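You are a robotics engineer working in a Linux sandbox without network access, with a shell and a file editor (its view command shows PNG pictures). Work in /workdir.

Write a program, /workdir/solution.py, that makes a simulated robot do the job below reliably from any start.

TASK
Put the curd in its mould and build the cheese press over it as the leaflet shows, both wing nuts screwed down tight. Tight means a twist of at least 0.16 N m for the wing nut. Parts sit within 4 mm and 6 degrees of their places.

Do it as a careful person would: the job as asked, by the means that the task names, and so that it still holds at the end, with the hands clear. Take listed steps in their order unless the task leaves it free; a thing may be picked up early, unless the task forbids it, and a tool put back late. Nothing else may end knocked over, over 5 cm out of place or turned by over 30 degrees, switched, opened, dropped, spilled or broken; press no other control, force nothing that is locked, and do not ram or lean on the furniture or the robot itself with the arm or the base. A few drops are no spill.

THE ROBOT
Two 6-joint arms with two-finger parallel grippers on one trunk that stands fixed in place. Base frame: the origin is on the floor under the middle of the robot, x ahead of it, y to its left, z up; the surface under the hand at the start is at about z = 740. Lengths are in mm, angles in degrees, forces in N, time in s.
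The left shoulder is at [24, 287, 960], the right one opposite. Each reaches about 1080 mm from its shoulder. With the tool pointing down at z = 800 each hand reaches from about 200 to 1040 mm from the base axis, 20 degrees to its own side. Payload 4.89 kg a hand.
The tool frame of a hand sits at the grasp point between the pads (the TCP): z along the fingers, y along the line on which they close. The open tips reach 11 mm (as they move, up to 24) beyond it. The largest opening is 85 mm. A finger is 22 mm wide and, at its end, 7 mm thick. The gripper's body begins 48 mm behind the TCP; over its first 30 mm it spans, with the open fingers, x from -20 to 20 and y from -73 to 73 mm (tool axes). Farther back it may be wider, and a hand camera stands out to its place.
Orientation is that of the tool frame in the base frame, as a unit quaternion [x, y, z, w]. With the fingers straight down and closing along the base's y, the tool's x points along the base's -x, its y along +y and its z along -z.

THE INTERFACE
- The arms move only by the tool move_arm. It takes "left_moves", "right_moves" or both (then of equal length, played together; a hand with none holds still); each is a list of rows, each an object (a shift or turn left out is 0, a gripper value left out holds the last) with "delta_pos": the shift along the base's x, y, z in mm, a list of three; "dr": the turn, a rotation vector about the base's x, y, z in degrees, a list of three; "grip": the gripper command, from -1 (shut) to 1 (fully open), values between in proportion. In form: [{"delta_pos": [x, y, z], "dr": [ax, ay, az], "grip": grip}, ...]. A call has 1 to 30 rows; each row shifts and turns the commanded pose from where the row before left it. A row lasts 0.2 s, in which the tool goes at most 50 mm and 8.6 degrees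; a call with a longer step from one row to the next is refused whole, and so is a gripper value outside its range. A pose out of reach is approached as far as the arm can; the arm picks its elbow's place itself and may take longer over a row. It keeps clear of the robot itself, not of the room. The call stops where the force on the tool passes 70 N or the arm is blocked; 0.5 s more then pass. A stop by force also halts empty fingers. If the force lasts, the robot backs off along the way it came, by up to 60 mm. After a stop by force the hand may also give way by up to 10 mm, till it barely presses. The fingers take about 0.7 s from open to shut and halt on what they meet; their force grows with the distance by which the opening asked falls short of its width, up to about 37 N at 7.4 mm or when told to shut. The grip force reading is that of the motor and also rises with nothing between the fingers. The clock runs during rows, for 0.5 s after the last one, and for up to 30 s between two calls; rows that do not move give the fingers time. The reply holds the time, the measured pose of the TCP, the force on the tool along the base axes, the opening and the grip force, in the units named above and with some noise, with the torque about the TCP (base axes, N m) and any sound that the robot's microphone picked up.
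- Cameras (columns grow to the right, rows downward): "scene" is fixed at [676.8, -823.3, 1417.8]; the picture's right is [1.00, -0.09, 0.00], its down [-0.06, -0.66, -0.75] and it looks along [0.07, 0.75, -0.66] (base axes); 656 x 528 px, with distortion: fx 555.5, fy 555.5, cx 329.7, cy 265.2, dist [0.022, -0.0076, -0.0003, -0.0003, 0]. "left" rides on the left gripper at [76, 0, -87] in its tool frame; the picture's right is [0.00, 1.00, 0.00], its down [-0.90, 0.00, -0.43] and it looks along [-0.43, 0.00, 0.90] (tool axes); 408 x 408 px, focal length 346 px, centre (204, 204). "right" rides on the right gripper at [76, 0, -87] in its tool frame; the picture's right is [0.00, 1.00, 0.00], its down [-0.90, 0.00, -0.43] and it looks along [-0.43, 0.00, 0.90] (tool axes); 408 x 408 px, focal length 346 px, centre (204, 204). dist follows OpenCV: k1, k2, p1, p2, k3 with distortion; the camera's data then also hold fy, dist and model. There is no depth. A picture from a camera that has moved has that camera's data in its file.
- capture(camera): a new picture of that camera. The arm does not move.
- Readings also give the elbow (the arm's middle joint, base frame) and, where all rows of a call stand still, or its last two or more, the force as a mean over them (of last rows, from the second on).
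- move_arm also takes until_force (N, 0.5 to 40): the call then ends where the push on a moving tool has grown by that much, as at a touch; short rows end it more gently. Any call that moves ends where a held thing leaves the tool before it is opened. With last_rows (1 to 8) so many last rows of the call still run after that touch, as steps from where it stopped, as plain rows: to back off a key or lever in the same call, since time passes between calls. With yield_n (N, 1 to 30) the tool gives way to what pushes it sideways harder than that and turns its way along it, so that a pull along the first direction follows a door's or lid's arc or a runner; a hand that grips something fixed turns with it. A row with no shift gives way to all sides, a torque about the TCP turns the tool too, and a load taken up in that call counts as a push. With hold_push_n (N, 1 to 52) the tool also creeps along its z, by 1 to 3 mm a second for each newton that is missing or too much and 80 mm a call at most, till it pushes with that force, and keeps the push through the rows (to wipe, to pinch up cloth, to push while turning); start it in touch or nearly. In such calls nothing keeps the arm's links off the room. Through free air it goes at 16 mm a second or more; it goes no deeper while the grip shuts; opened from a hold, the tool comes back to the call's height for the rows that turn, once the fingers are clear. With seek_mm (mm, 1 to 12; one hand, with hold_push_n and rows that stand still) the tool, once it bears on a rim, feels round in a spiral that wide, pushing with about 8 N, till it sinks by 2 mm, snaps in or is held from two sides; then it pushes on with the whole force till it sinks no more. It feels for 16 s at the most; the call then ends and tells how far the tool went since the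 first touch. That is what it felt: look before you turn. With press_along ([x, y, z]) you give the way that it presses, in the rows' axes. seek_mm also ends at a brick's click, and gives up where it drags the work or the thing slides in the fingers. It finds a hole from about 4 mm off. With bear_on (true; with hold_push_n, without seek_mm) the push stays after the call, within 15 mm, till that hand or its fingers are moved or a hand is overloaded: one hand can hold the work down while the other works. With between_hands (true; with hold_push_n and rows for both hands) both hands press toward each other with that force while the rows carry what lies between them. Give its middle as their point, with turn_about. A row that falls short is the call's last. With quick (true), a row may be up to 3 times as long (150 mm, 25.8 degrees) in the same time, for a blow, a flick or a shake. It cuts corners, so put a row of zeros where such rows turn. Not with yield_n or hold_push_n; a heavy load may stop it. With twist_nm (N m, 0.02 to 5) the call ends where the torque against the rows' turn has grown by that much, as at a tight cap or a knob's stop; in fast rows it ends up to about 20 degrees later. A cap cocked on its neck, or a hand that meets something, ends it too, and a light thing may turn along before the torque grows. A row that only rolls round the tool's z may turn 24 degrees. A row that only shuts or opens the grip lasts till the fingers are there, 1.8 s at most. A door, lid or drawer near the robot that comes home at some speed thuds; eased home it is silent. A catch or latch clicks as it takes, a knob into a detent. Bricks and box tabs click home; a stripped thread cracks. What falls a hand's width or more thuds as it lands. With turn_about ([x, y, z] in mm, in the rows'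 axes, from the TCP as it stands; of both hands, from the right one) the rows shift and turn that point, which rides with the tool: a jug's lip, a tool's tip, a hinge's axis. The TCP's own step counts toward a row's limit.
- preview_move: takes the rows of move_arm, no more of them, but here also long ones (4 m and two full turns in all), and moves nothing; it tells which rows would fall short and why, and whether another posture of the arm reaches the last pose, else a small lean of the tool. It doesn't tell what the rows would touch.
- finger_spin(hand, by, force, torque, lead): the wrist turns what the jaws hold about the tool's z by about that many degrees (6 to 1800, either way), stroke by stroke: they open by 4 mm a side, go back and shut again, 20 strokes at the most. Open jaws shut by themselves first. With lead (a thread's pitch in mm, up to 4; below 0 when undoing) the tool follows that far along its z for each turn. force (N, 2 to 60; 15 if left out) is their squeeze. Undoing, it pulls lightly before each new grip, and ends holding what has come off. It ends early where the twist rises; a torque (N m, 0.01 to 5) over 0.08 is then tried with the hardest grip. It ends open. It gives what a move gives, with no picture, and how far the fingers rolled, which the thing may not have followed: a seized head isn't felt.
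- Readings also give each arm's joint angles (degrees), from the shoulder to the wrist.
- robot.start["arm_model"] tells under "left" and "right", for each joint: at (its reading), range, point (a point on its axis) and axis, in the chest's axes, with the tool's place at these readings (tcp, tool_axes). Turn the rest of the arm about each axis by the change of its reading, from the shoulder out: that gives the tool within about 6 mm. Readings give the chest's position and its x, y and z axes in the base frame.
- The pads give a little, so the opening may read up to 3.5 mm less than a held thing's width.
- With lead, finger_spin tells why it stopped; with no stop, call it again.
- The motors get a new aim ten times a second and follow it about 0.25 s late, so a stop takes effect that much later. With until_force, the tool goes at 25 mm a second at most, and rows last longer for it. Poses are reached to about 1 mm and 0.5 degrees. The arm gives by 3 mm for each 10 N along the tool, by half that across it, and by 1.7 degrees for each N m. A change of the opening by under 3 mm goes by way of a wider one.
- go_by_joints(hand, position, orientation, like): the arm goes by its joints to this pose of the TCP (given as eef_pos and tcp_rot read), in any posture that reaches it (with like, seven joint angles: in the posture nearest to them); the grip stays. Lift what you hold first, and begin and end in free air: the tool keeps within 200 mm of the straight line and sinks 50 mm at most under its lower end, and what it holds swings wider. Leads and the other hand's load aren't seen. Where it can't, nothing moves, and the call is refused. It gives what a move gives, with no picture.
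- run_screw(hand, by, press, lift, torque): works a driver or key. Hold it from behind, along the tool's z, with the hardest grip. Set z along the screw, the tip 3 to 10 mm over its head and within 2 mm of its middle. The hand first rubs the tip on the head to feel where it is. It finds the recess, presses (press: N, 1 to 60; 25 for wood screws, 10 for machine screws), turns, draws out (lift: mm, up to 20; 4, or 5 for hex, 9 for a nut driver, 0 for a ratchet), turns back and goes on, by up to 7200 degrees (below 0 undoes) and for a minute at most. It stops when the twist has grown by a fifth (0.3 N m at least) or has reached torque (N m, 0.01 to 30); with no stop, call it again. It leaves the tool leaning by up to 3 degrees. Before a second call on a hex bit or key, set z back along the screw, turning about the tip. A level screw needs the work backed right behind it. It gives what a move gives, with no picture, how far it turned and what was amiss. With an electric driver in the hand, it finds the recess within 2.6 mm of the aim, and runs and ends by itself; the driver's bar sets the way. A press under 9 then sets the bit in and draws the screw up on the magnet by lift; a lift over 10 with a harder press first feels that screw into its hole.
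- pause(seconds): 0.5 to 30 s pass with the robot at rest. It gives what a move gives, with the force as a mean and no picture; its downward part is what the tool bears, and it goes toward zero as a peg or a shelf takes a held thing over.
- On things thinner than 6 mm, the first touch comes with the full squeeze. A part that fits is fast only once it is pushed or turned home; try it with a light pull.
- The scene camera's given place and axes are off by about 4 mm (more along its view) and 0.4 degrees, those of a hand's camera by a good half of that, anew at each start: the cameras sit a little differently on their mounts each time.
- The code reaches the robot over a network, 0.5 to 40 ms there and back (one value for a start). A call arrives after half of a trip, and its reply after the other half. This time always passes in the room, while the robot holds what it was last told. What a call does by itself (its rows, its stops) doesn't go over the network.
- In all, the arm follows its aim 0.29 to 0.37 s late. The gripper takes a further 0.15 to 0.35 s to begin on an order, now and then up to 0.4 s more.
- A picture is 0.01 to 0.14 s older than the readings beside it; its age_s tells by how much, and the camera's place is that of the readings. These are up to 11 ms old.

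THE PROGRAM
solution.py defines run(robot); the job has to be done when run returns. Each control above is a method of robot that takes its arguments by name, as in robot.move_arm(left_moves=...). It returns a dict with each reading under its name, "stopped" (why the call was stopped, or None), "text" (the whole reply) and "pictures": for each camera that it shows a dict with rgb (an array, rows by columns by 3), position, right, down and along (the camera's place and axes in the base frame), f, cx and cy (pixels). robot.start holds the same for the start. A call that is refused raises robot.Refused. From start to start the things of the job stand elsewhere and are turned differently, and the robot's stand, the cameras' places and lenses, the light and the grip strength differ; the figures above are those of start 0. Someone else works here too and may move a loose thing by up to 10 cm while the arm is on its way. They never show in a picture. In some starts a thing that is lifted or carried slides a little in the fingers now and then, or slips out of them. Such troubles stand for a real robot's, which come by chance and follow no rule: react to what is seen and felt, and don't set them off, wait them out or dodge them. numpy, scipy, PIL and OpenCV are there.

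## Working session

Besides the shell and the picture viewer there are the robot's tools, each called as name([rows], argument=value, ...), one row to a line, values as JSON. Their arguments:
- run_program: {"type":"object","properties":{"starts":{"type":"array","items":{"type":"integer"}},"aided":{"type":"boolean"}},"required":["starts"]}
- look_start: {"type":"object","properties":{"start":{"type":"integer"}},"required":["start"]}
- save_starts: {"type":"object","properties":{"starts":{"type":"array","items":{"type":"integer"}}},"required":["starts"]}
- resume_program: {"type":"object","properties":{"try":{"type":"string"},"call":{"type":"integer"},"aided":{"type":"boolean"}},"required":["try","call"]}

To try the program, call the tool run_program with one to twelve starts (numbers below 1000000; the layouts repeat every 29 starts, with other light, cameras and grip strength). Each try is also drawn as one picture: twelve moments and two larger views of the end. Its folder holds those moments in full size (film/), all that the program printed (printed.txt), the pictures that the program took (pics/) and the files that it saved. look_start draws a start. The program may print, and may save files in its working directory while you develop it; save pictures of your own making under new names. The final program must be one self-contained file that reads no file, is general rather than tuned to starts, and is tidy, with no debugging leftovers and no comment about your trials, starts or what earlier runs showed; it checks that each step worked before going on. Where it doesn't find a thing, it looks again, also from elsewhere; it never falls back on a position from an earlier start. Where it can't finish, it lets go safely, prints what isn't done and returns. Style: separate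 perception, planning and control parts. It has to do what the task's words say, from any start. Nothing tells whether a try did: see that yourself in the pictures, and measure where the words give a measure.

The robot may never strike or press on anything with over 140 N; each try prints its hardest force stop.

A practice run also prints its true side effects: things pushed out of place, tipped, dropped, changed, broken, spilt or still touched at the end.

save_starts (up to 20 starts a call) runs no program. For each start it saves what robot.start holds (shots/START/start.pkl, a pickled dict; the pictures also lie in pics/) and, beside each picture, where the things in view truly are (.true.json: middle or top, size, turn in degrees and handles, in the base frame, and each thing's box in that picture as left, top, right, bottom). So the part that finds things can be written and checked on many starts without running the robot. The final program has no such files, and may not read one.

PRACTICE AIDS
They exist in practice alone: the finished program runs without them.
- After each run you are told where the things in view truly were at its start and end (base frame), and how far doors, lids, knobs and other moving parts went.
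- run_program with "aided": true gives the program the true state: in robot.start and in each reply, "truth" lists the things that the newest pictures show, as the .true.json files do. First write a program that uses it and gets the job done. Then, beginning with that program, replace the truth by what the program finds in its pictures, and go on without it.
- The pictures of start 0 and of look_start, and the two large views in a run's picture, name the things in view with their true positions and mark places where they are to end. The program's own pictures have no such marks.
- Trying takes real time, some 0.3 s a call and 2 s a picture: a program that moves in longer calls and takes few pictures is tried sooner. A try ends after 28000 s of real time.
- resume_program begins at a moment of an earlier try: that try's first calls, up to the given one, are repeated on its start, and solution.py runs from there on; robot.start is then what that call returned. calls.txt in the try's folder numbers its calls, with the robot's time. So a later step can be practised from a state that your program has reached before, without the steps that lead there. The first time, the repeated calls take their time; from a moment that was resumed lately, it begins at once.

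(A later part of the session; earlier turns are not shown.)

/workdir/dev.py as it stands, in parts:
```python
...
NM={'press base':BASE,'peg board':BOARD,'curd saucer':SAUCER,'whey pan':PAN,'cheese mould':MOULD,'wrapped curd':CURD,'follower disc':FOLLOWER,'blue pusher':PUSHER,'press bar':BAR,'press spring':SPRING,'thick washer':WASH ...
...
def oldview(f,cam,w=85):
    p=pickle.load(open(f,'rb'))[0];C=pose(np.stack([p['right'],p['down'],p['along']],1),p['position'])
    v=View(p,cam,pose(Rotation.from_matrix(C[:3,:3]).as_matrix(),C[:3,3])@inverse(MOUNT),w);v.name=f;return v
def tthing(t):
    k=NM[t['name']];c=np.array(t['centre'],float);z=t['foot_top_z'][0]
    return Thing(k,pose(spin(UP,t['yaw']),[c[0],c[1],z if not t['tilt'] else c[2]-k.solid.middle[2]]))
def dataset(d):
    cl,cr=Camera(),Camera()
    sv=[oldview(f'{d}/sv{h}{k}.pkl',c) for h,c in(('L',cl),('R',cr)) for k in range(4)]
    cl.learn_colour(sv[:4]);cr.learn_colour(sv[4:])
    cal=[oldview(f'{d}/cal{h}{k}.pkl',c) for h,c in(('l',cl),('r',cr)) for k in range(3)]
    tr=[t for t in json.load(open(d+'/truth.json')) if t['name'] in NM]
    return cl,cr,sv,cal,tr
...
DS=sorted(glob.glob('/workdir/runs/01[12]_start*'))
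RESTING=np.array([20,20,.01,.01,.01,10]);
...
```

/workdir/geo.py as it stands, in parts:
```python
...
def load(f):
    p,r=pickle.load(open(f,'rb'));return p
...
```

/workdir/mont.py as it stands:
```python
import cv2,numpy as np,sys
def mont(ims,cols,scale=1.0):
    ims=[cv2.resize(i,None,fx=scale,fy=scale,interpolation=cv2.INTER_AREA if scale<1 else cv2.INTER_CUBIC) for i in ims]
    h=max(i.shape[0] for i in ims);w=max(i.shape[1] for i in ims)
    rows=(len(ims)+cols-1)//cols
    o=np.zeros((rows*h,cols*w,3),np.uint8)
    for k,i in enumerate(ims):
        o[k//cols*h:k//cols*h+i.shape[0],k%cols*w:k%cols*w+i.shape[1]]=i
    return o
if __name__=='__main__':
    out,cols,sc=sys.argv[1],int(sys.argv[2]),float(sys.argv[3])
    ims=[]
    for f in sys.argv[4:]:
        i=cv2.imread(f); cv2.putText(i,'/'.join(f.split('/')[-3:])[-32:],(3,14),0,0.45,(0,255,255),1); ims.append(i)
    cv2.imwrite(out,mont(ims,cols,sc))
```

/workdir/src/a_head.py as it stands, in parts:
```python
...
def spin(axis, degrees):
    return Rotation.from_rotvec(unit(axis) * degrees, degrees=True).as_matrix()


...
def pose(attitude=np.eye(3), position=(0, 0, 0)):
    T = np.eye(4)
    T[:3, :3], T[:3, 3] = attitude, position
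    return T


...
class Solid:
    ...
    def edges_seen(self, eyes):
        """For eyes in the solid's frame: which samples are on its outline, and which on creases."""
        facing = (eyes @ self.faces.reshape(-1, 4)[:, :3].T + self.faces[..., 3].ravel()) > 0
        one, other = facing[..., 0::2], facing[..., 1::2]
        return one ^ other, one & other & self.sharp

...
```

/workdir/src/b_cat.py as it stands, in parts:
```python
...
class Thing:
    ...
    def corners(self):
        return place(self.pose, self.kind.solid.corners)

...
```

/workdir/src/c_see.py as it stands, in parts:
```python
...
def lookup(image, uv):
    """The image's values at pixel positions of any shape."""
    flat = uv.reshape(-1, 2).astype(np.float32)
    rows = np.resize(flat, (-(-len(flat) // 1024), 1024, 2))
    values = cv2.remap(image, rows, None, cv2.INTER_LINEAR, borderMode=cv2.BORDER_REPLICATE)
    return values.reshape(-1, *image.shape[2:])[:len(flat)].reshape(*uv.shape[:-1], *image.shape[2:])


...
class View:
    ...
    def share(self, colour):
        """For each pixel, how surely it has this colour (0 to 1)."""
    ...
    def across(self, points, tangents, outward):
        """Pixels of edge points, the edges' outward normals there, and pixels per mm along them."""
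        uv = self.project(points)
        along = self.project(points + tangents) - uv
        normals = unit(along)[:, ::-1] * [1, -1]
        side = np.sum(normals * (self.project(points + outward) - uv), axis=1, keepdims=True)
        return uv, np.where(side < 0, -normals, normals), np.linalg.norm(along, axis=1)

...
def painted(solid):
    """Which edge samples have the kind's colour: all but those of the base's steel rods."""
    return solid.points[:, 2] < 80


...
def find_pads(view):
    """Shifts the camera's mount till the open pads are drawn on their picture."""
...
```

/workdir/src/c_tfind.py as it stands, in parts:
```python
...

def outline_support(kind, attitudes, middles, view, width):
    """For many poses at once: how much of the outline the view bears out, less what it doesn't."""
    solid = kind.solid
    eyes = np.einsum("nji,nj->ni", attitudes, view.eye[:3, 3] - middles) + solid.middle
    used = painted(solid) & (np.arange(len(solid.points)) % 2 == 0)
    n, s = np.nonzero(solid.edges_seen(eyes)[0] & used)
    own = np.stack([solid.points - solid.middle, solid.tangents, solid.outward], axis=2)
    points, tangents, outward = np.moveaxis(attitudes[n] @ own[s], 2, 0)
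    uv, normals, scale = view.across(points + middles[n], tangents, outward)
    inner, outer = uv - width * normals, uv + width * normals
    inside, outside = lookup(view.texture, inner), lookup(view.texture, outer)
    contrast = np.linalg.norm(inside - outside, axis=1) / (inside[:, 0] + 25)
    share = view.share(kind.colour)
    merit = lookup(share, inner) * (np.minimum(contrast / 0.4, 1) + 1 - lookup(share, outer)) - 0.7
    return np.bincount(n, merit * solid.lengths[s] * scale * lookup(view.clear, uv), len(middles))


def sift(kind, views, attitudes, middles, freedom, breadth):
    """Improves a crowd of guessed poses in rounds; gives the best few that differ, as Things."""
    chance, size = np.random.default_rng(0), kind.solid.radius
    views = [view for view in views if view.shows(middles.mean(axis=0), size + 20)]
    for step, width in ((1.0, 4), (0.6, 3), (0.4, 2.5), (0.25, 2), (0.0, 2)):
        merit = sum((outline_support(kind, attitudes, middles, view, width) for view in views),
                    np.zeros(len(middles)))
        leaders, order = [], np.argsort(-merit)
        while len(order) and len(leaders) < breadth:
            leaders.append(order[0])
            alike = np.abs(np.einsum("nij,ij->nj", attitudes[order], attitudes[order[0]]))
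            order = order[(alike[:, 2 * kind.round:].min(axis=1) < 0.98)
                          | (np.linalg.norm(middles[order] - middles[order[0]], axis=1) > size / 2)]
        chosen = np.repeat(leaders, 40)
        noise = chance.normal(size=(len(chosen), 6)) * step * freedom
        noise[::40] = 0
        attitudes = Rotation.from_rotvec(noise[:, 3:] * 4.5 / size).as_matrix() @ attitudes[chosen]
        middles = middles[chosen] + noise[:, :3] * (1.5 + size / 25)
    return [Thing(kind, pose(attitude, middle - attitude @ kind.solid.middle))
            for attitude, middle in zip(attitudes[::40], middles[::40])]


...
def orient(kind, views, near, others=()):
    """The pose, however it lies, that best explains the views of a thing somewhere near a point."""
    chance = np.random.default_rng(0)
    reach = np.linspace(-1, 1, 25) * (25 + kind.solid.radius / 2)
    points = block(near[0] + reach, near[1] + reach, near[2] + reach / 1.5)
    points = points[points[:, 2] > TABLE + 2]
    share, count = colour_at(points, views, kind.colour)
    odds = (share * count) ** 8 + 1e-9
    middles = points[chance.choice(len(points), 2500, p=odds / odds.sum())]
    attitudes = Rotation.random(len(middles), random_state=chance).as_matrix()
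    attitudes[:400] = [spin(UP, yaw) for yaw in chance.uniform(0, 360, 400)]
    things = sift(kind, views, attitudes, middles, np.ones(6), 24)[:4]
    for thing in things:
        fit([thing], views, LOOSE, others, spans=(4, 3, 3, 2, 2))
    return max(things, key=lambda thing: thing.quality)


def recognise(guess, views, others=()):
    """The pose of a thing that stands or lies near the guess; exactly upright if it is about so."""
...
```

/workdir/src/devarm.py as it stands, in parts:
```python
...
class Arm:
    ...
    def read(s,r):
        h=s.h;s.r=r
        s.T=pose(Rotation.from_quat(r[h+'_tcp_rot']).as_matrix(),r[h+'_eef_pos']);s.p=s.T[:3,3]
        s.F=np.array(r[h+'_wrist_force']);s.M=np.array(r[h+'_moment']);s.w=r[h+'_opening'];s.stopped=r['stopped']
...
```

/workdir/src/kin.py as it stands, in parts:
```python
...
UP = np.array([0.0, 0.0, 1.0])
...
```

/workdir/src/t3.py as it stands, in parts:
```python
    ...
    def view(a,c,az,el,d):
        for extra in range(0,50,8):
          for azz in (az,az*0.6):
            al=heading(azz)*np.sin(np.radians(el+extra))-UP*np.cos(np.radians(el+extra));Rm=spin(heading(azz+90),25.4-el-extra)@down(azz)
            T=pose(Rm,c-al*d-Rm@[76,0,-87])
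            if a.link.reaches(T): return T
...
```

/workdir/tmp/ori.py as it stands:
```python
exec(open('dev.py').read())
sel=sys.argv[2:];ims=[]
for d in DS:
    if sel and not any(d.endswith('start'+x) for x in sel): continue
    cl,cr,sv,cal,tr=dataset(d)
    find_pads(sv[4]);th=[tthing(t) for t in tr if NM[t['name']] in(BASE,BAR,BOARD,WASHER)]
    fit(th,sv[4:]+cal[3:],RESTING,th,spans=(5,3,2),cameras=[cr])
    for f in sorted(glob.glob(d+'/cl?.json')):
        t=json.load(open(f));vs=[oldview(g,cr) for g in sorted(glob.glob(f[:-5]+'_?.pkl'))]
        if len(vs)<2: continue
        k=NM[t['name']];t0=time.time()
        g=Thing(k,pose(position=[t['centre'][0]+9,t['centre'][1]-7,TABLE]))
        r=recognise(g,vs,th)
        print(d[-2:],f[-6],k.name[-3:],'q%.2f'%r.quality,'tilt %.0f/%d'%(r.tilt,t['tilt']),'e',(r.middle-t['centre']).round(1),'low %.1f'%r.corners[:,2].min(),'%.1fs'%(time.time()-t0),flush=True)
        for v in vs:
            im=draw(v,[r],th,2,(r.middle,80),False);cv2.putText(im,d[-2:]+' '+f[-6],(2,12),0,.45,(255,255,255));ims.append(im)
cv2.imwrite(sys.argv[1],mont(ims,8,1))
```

View /workdir/tmp/m1.png

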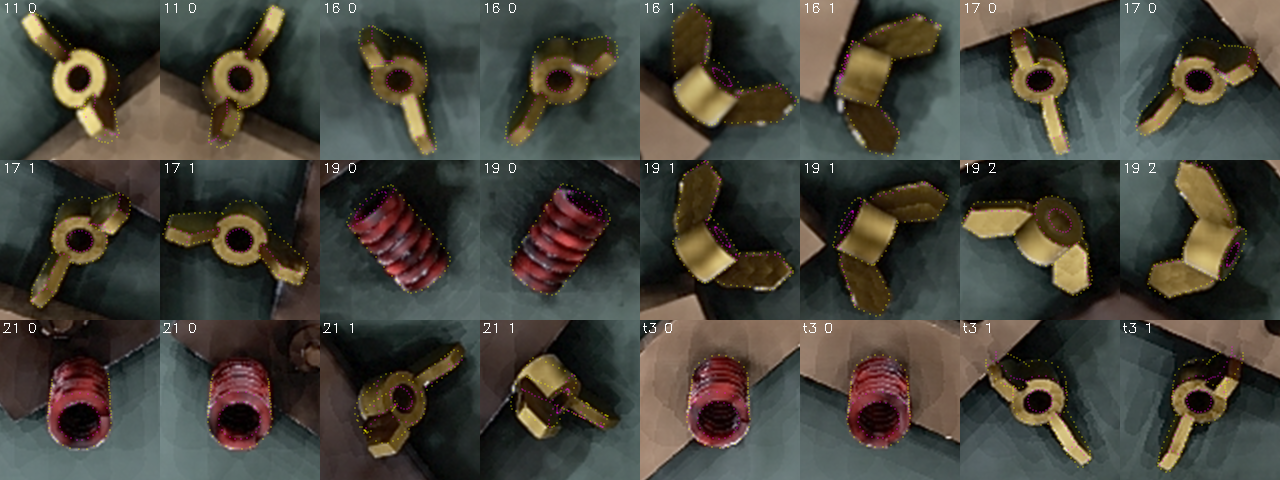

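```bash
cd /workdir && python3 - <<'E'
p='src/c_tfind.py';s=open(p).read()
i=s.index('def outline_support');j=s.index('def sift')
s=s[:i]+'''def support(kind, attitudes, middles, view, width):
    """For many poses at once: how many of the edges the view bears out, less those it doesn't."""
    solid = kind.solid
    eyes = np.einsum("nji,nj->ni", attitudes, view.eye[:3, 3] - middles) + solid.middle
    outline, crease = solid.edges_seen(eyes)
    used = painted(solid) & (np.arange(len(solid.points)) % 2 == 0)
    n, s = np.nonzero((outline | crease) & used)
    own = np.stack([solid.points - solid.middle, solid.tangents, solid.outward], axis=2)
    points, tangents, outward = np.moveaxis(attitudes[n] @ own[s], 2, 0)
    uv, normals, scale = view.across(points + middles[n], tangents, outward)
    inner, outer = uv - width * normals, uv + width * normals
    inside, outside = lookup(view.texture, inner), lookup(view.texture, outer)
    contrast = np.linalg.norm(inside - outside, axis=1) / (np.maximum(inside, outside)[:, 0] + 25)
    contrast = np.minimum(contrast / 0.35, 1)
    within, without = (lookup(view.share(kind.colour), side) for side in (inner, outer))
    merit = np.where(outline[n, s], (0.3 + within) * contrast + within * (1 - without) - 0.9,
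                     np.maximum(within, without) * contrast - 0.35)
    return np.bincount(n, merit * solid.lengths[s] * scale * lookup(view.clear, uv), len(middles))


'''+s[j:]
s=s.replace("outline_support(","support(")
s=s.replace('''    attitudes[:400] = [spin(UP, yaw) for yaw in chance.uniform(0, 360, 400)]
    things = sift(kind, views, attitudes, middles, np.ones(6), 24)[:4]
''','''    upright = Rotation.from_rotvec(np.outer(chance.uniform(0, np.pi, 1000), UP)).as_matrix()
    things = sift(kind, views, attitudes, middles, np.ones(6), 24)[:8]
    things += sift(kind, views, upright, middles[:1000], np.array([1, 1, 1, 0.5, 0.5, 1]), 8)[:4]
''')
open(p,'w').write(s)
E
export OMP_NUM_THREADS=1 OPENBLAS_NUM_THREADS=1; (python3 tmp/ori.py tmp/m1.png 17 3 11 16 19 21 > tmp/o1.txt 2>&1 &  python3 tmp/ori.py tmp/m.png 30 33 35 37 38 39 42 43 47 49 56 58 > tmp/o2.txt 2>&1; wait); cat tmp/o1.txt tmp/o2.txt
```

```text
11 0 nut q0.58 tilt 167/43 e [-0.2  1.7 -7.5] low 733.0 0.9s
16 0 nut q0.74 tilt 0/0 e [-0.4 -0.3  0. ] low 740.0 1.4s
16 1 nut q0.71 tilt 88/90 e [-1.  -0.5  0.6] low 740.4 1.4s
17 0 nut q0.80 tilt 13/12 e [0.  0.5 0.7] low 740.2 1.6s
17 1 nut q0.79 tilt 9/7 e [-0.1  0.6  0.5] low 740.3 1.5s
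19 0 ing q0.64 tilt 86/90 e [4.3 0.5 1.9] low 740.5 0.7s
19 1 nut q0.72 tilt 92/90 e [ 0.6 -0.4  0.3] low 740.2 1.5s
19 2 nut q0.74 tilt 117/119 e [ 0.4 -0.   1. ] low 740.5 1.2s
21 0 ing q0.83 tilt 0/0 e [-0.4  0.  -2.1] low 748.4 1.0s
21 1 nut q0.61 tilt 155/50 e [ 1.4 -2.9 -9.4] low 730.5 1.5s
t3 0 ing q0.79 tilt 0/0 e [-0.2 -0.9  1.2] low 757.7 1.0s
t3 1 nut q0.79 tilt 16/15 e [ 0.4 -0.9  0.3] low 740.6 1.4s
30 0 nut q0.82 tilt 0/0 e [ 0.3 -0.5  0.3] low 740.3 0.9s
30 1 nut q0.77 tilt 0/0 e [-0.2 -0.7  0.8] low 750.8 1.2s
33 0 nut q0.82 tilt 0/0 e [ 0.4 -0.   0.7] low 740.7 1.3s
33 1 nut q0.82 tilt 0/0 e [0.6 0.3 0. ] low 756.0 1.3s
35 0 nut q0.79 tilt 0/0 e [-0.5  0.2  0.5] low 756.5 1.0s
37 0 ing q0.74 tilt 0/0 e [-0.1  0.3 -1.2] low 755.3 0.9s
37 1 nut q0.75 tilt 4/6 e [-0.2 -0.1 -2.5] low 737.9 1.5s
38 0 ing q0.75 tilt 89/90 e [ 0.9 -0.1  1. ] low 740.4 0.7s
39 0 nut q0.75 tilt 0/0 e [-0.6  0.6  0.2] low 740.2 1.5s
42 0 ing q0.77 tilt 0/0 e [-1.1 -0.7  1.2] low 757.7 1.1s
43 0 nut q0.82 tilt 0/0 e [-0.5  0.4  0.5] low 740.5 1.4s
47 0 nut q0.70 tilt 118/119 e [0.2 1.1 0.7] low 740.2 1.3s
49 0 ing q0.65 tilt 79/90 e [-0.2  0.5  0.5] low 737.6 0.9s
56 0 nut q0.80 tilt 0/0 e [-0.3  0.3 -1.5] low 738.5 1.4s
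58 0 nut q0.76 tilt 0/0 e [-0.4  0.3  0.5] low 740.5 1.5s
58 1 nut q0.73 tilt 117/119 e [-0.5  0.1  1.6] low 741.0 1.4s
```

View /workdir/tmp/m.png

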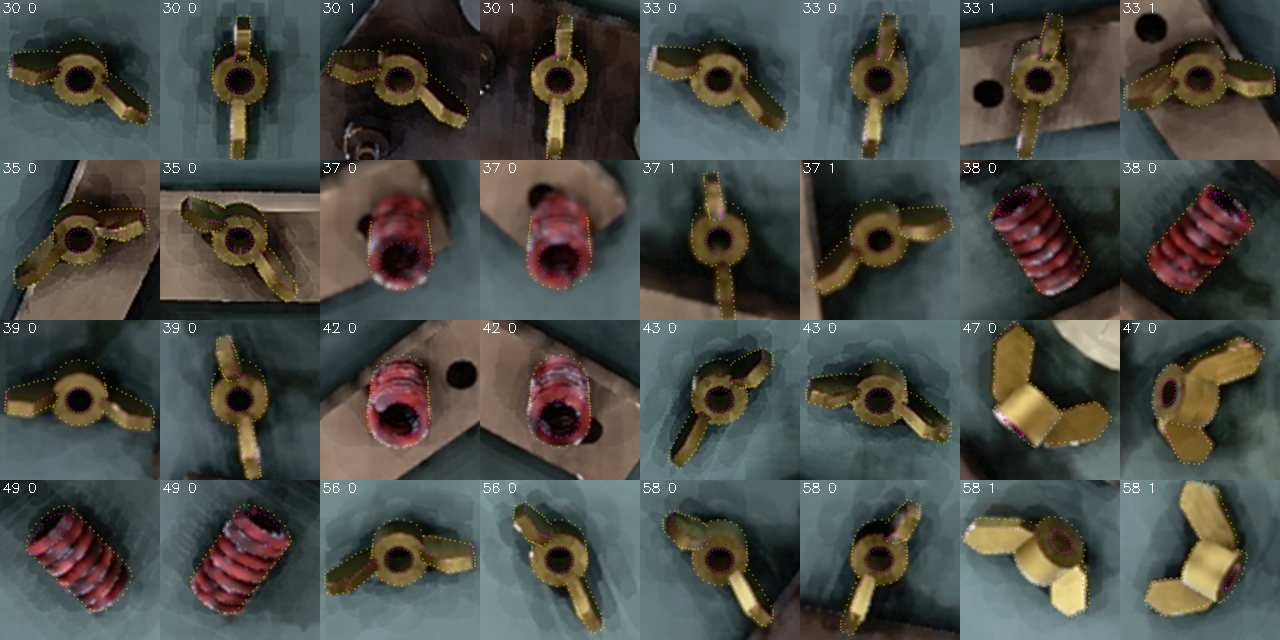

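```bash
cd /workdir && python3 - <<'E'
p='src/c_tfind.py';s=open(p).read()
s=s.replace('''        merit = sum((support(kind, attitudes, middles, view, width) for view in views),
                    np.zeros(len(middles)))
''','''        lowest = (attitudes[:, 2] @ (kind.solid.corners - kind.solid.middle).T).min(axis=1)
        middles[:, 2] = np.maximum(middles[:, 2], TABLE - 1 - lowest)
        merit = sum((support(kind, attitudes, middles, view, width) for view in views),
                    np.zeros(len(middles)))
''')
s=s.replace('''    return max(things, key=lambda thing: thing.quality)

''','''        thing.quality -= 0.04 * max(0, TABLE - 2.5 - thing.corners[:, 2].min())
    return max(things, key=lambda thing: thing.quality)

''')
s=s.replace("np.maximum(within, without) * contrast - 0.35)","CW * (np.maximum(within, without) * contrast - 0.35))")
s=s.replace("np.random.default_rng(0)","np.random.default_rng(SEED)")
s=s.replace("len(points), 2500,","len(points), NP,").replace("np.ones(6), 24)[:8]","np.ones(6), NB)[:NT]")
open(p,'w').write(s)
E
cat > tmp/ori2.py <<'E'
exec(open('dev.py').read())
cases=[]
for d in DS:
    cl,cr,sv,cal,tr=dataset(d)
    fs=[f for f in sorted(glob.glob(d+'/cl?.json')) if json.load(open(f))['tilt']>10]
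    if not fs: continue
    find_pads(sv[4]);th=[tthing(t) for t in tr if NM[t['name']] in(BASE,BAR,BOARD,WASHER)]
    fit(th,sv[4:]+cal[3:],RESTING,th,spans=(5,3,2),cameras=[cr])
    for f in fs:
        t=json.load(open(f));vs=[oldview(g,cr) for g in sorted(glob.glob(f[:-5]+'_?.pkl'))]
        if len(vs)>=2: cases.append((d[-2:]+'/'+f[-6],t,vs,th))
for CW,NP,NB,NT in eval(sys.argv[1]):
    o=[];t0=time.time()
    for n,t,vs,th in cases:
        k=NM[t['name']];ok=0
        for SEED in range(4):
            r=recognise(Thing(k,pose(position=[t['centre'][0]+9,t['centre'][1]-7,TABLE])),vs,th)
            ok+=abs(r.tilt-t['tilt'])<6.5 and np.linalg.norm(r.middle-t['centre'])<3
        o.append(f'{n}:{ok}')
    print(CW,NP,NB,NT,' '.join(o),'%.1fs'%((time.time()-t0)/4/len(cases)),flush=True)
E
export OMP_NUM_THREADS=1 OPENBLAS_NUM_THREADS=1; (python3 tmp/ori2.py "[(1,2500,24,8),(0.4,2500,24,8),(0,2500,24,8)]" > tmp/o1.txt 2>&1 &  python3 tmp/ori2.py "[(0.4,6000,40,16),(1,6000,40,16)]" > tmp/o2.txt 2>&1; wait); cat tmp/o1.txt tmp/o2.txt
```

```text
1 2500 24 8 11/0:3 16/1:4 17/0:4 19/0:0 19/1:4 19/2:4 21/1:4 t3/1:3 38/0:4 47/0:4 49/0:2 58/1:4 1.0s
0.4 2500 24 8 11/0:2 16/1:4 17/0:3 19/0:4 19/1:4 19/2:4 21/1:3 t3/1:4 38/0:4 47/0:4 49/0:3 58/1:4 1.0s
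0 2500 24 8 11/0:2 16/1:3 17/0:3 19/0:4 19/1:4 19/2:4 21/1:2 t3/1:3 38/0:4 47/0:4 49/0:4 58/1:4 1.1s
0.4 6000 40 16 11/0:3 16/1:4 17/0:4 19/0:2 19/1:4 19/2:4 21/1:4 t3/1:4 38/0:4 47/0:4 49/0:4 58/1:4 1.9s
1 6000 40 16 11/0:4 16/1:4 17/0:4 19/0:0 19/1:4 19/2:4 21/1:4 t3/1:4 38/0:4 47/0:4 49/0:0 58/1:4 1.9s
```

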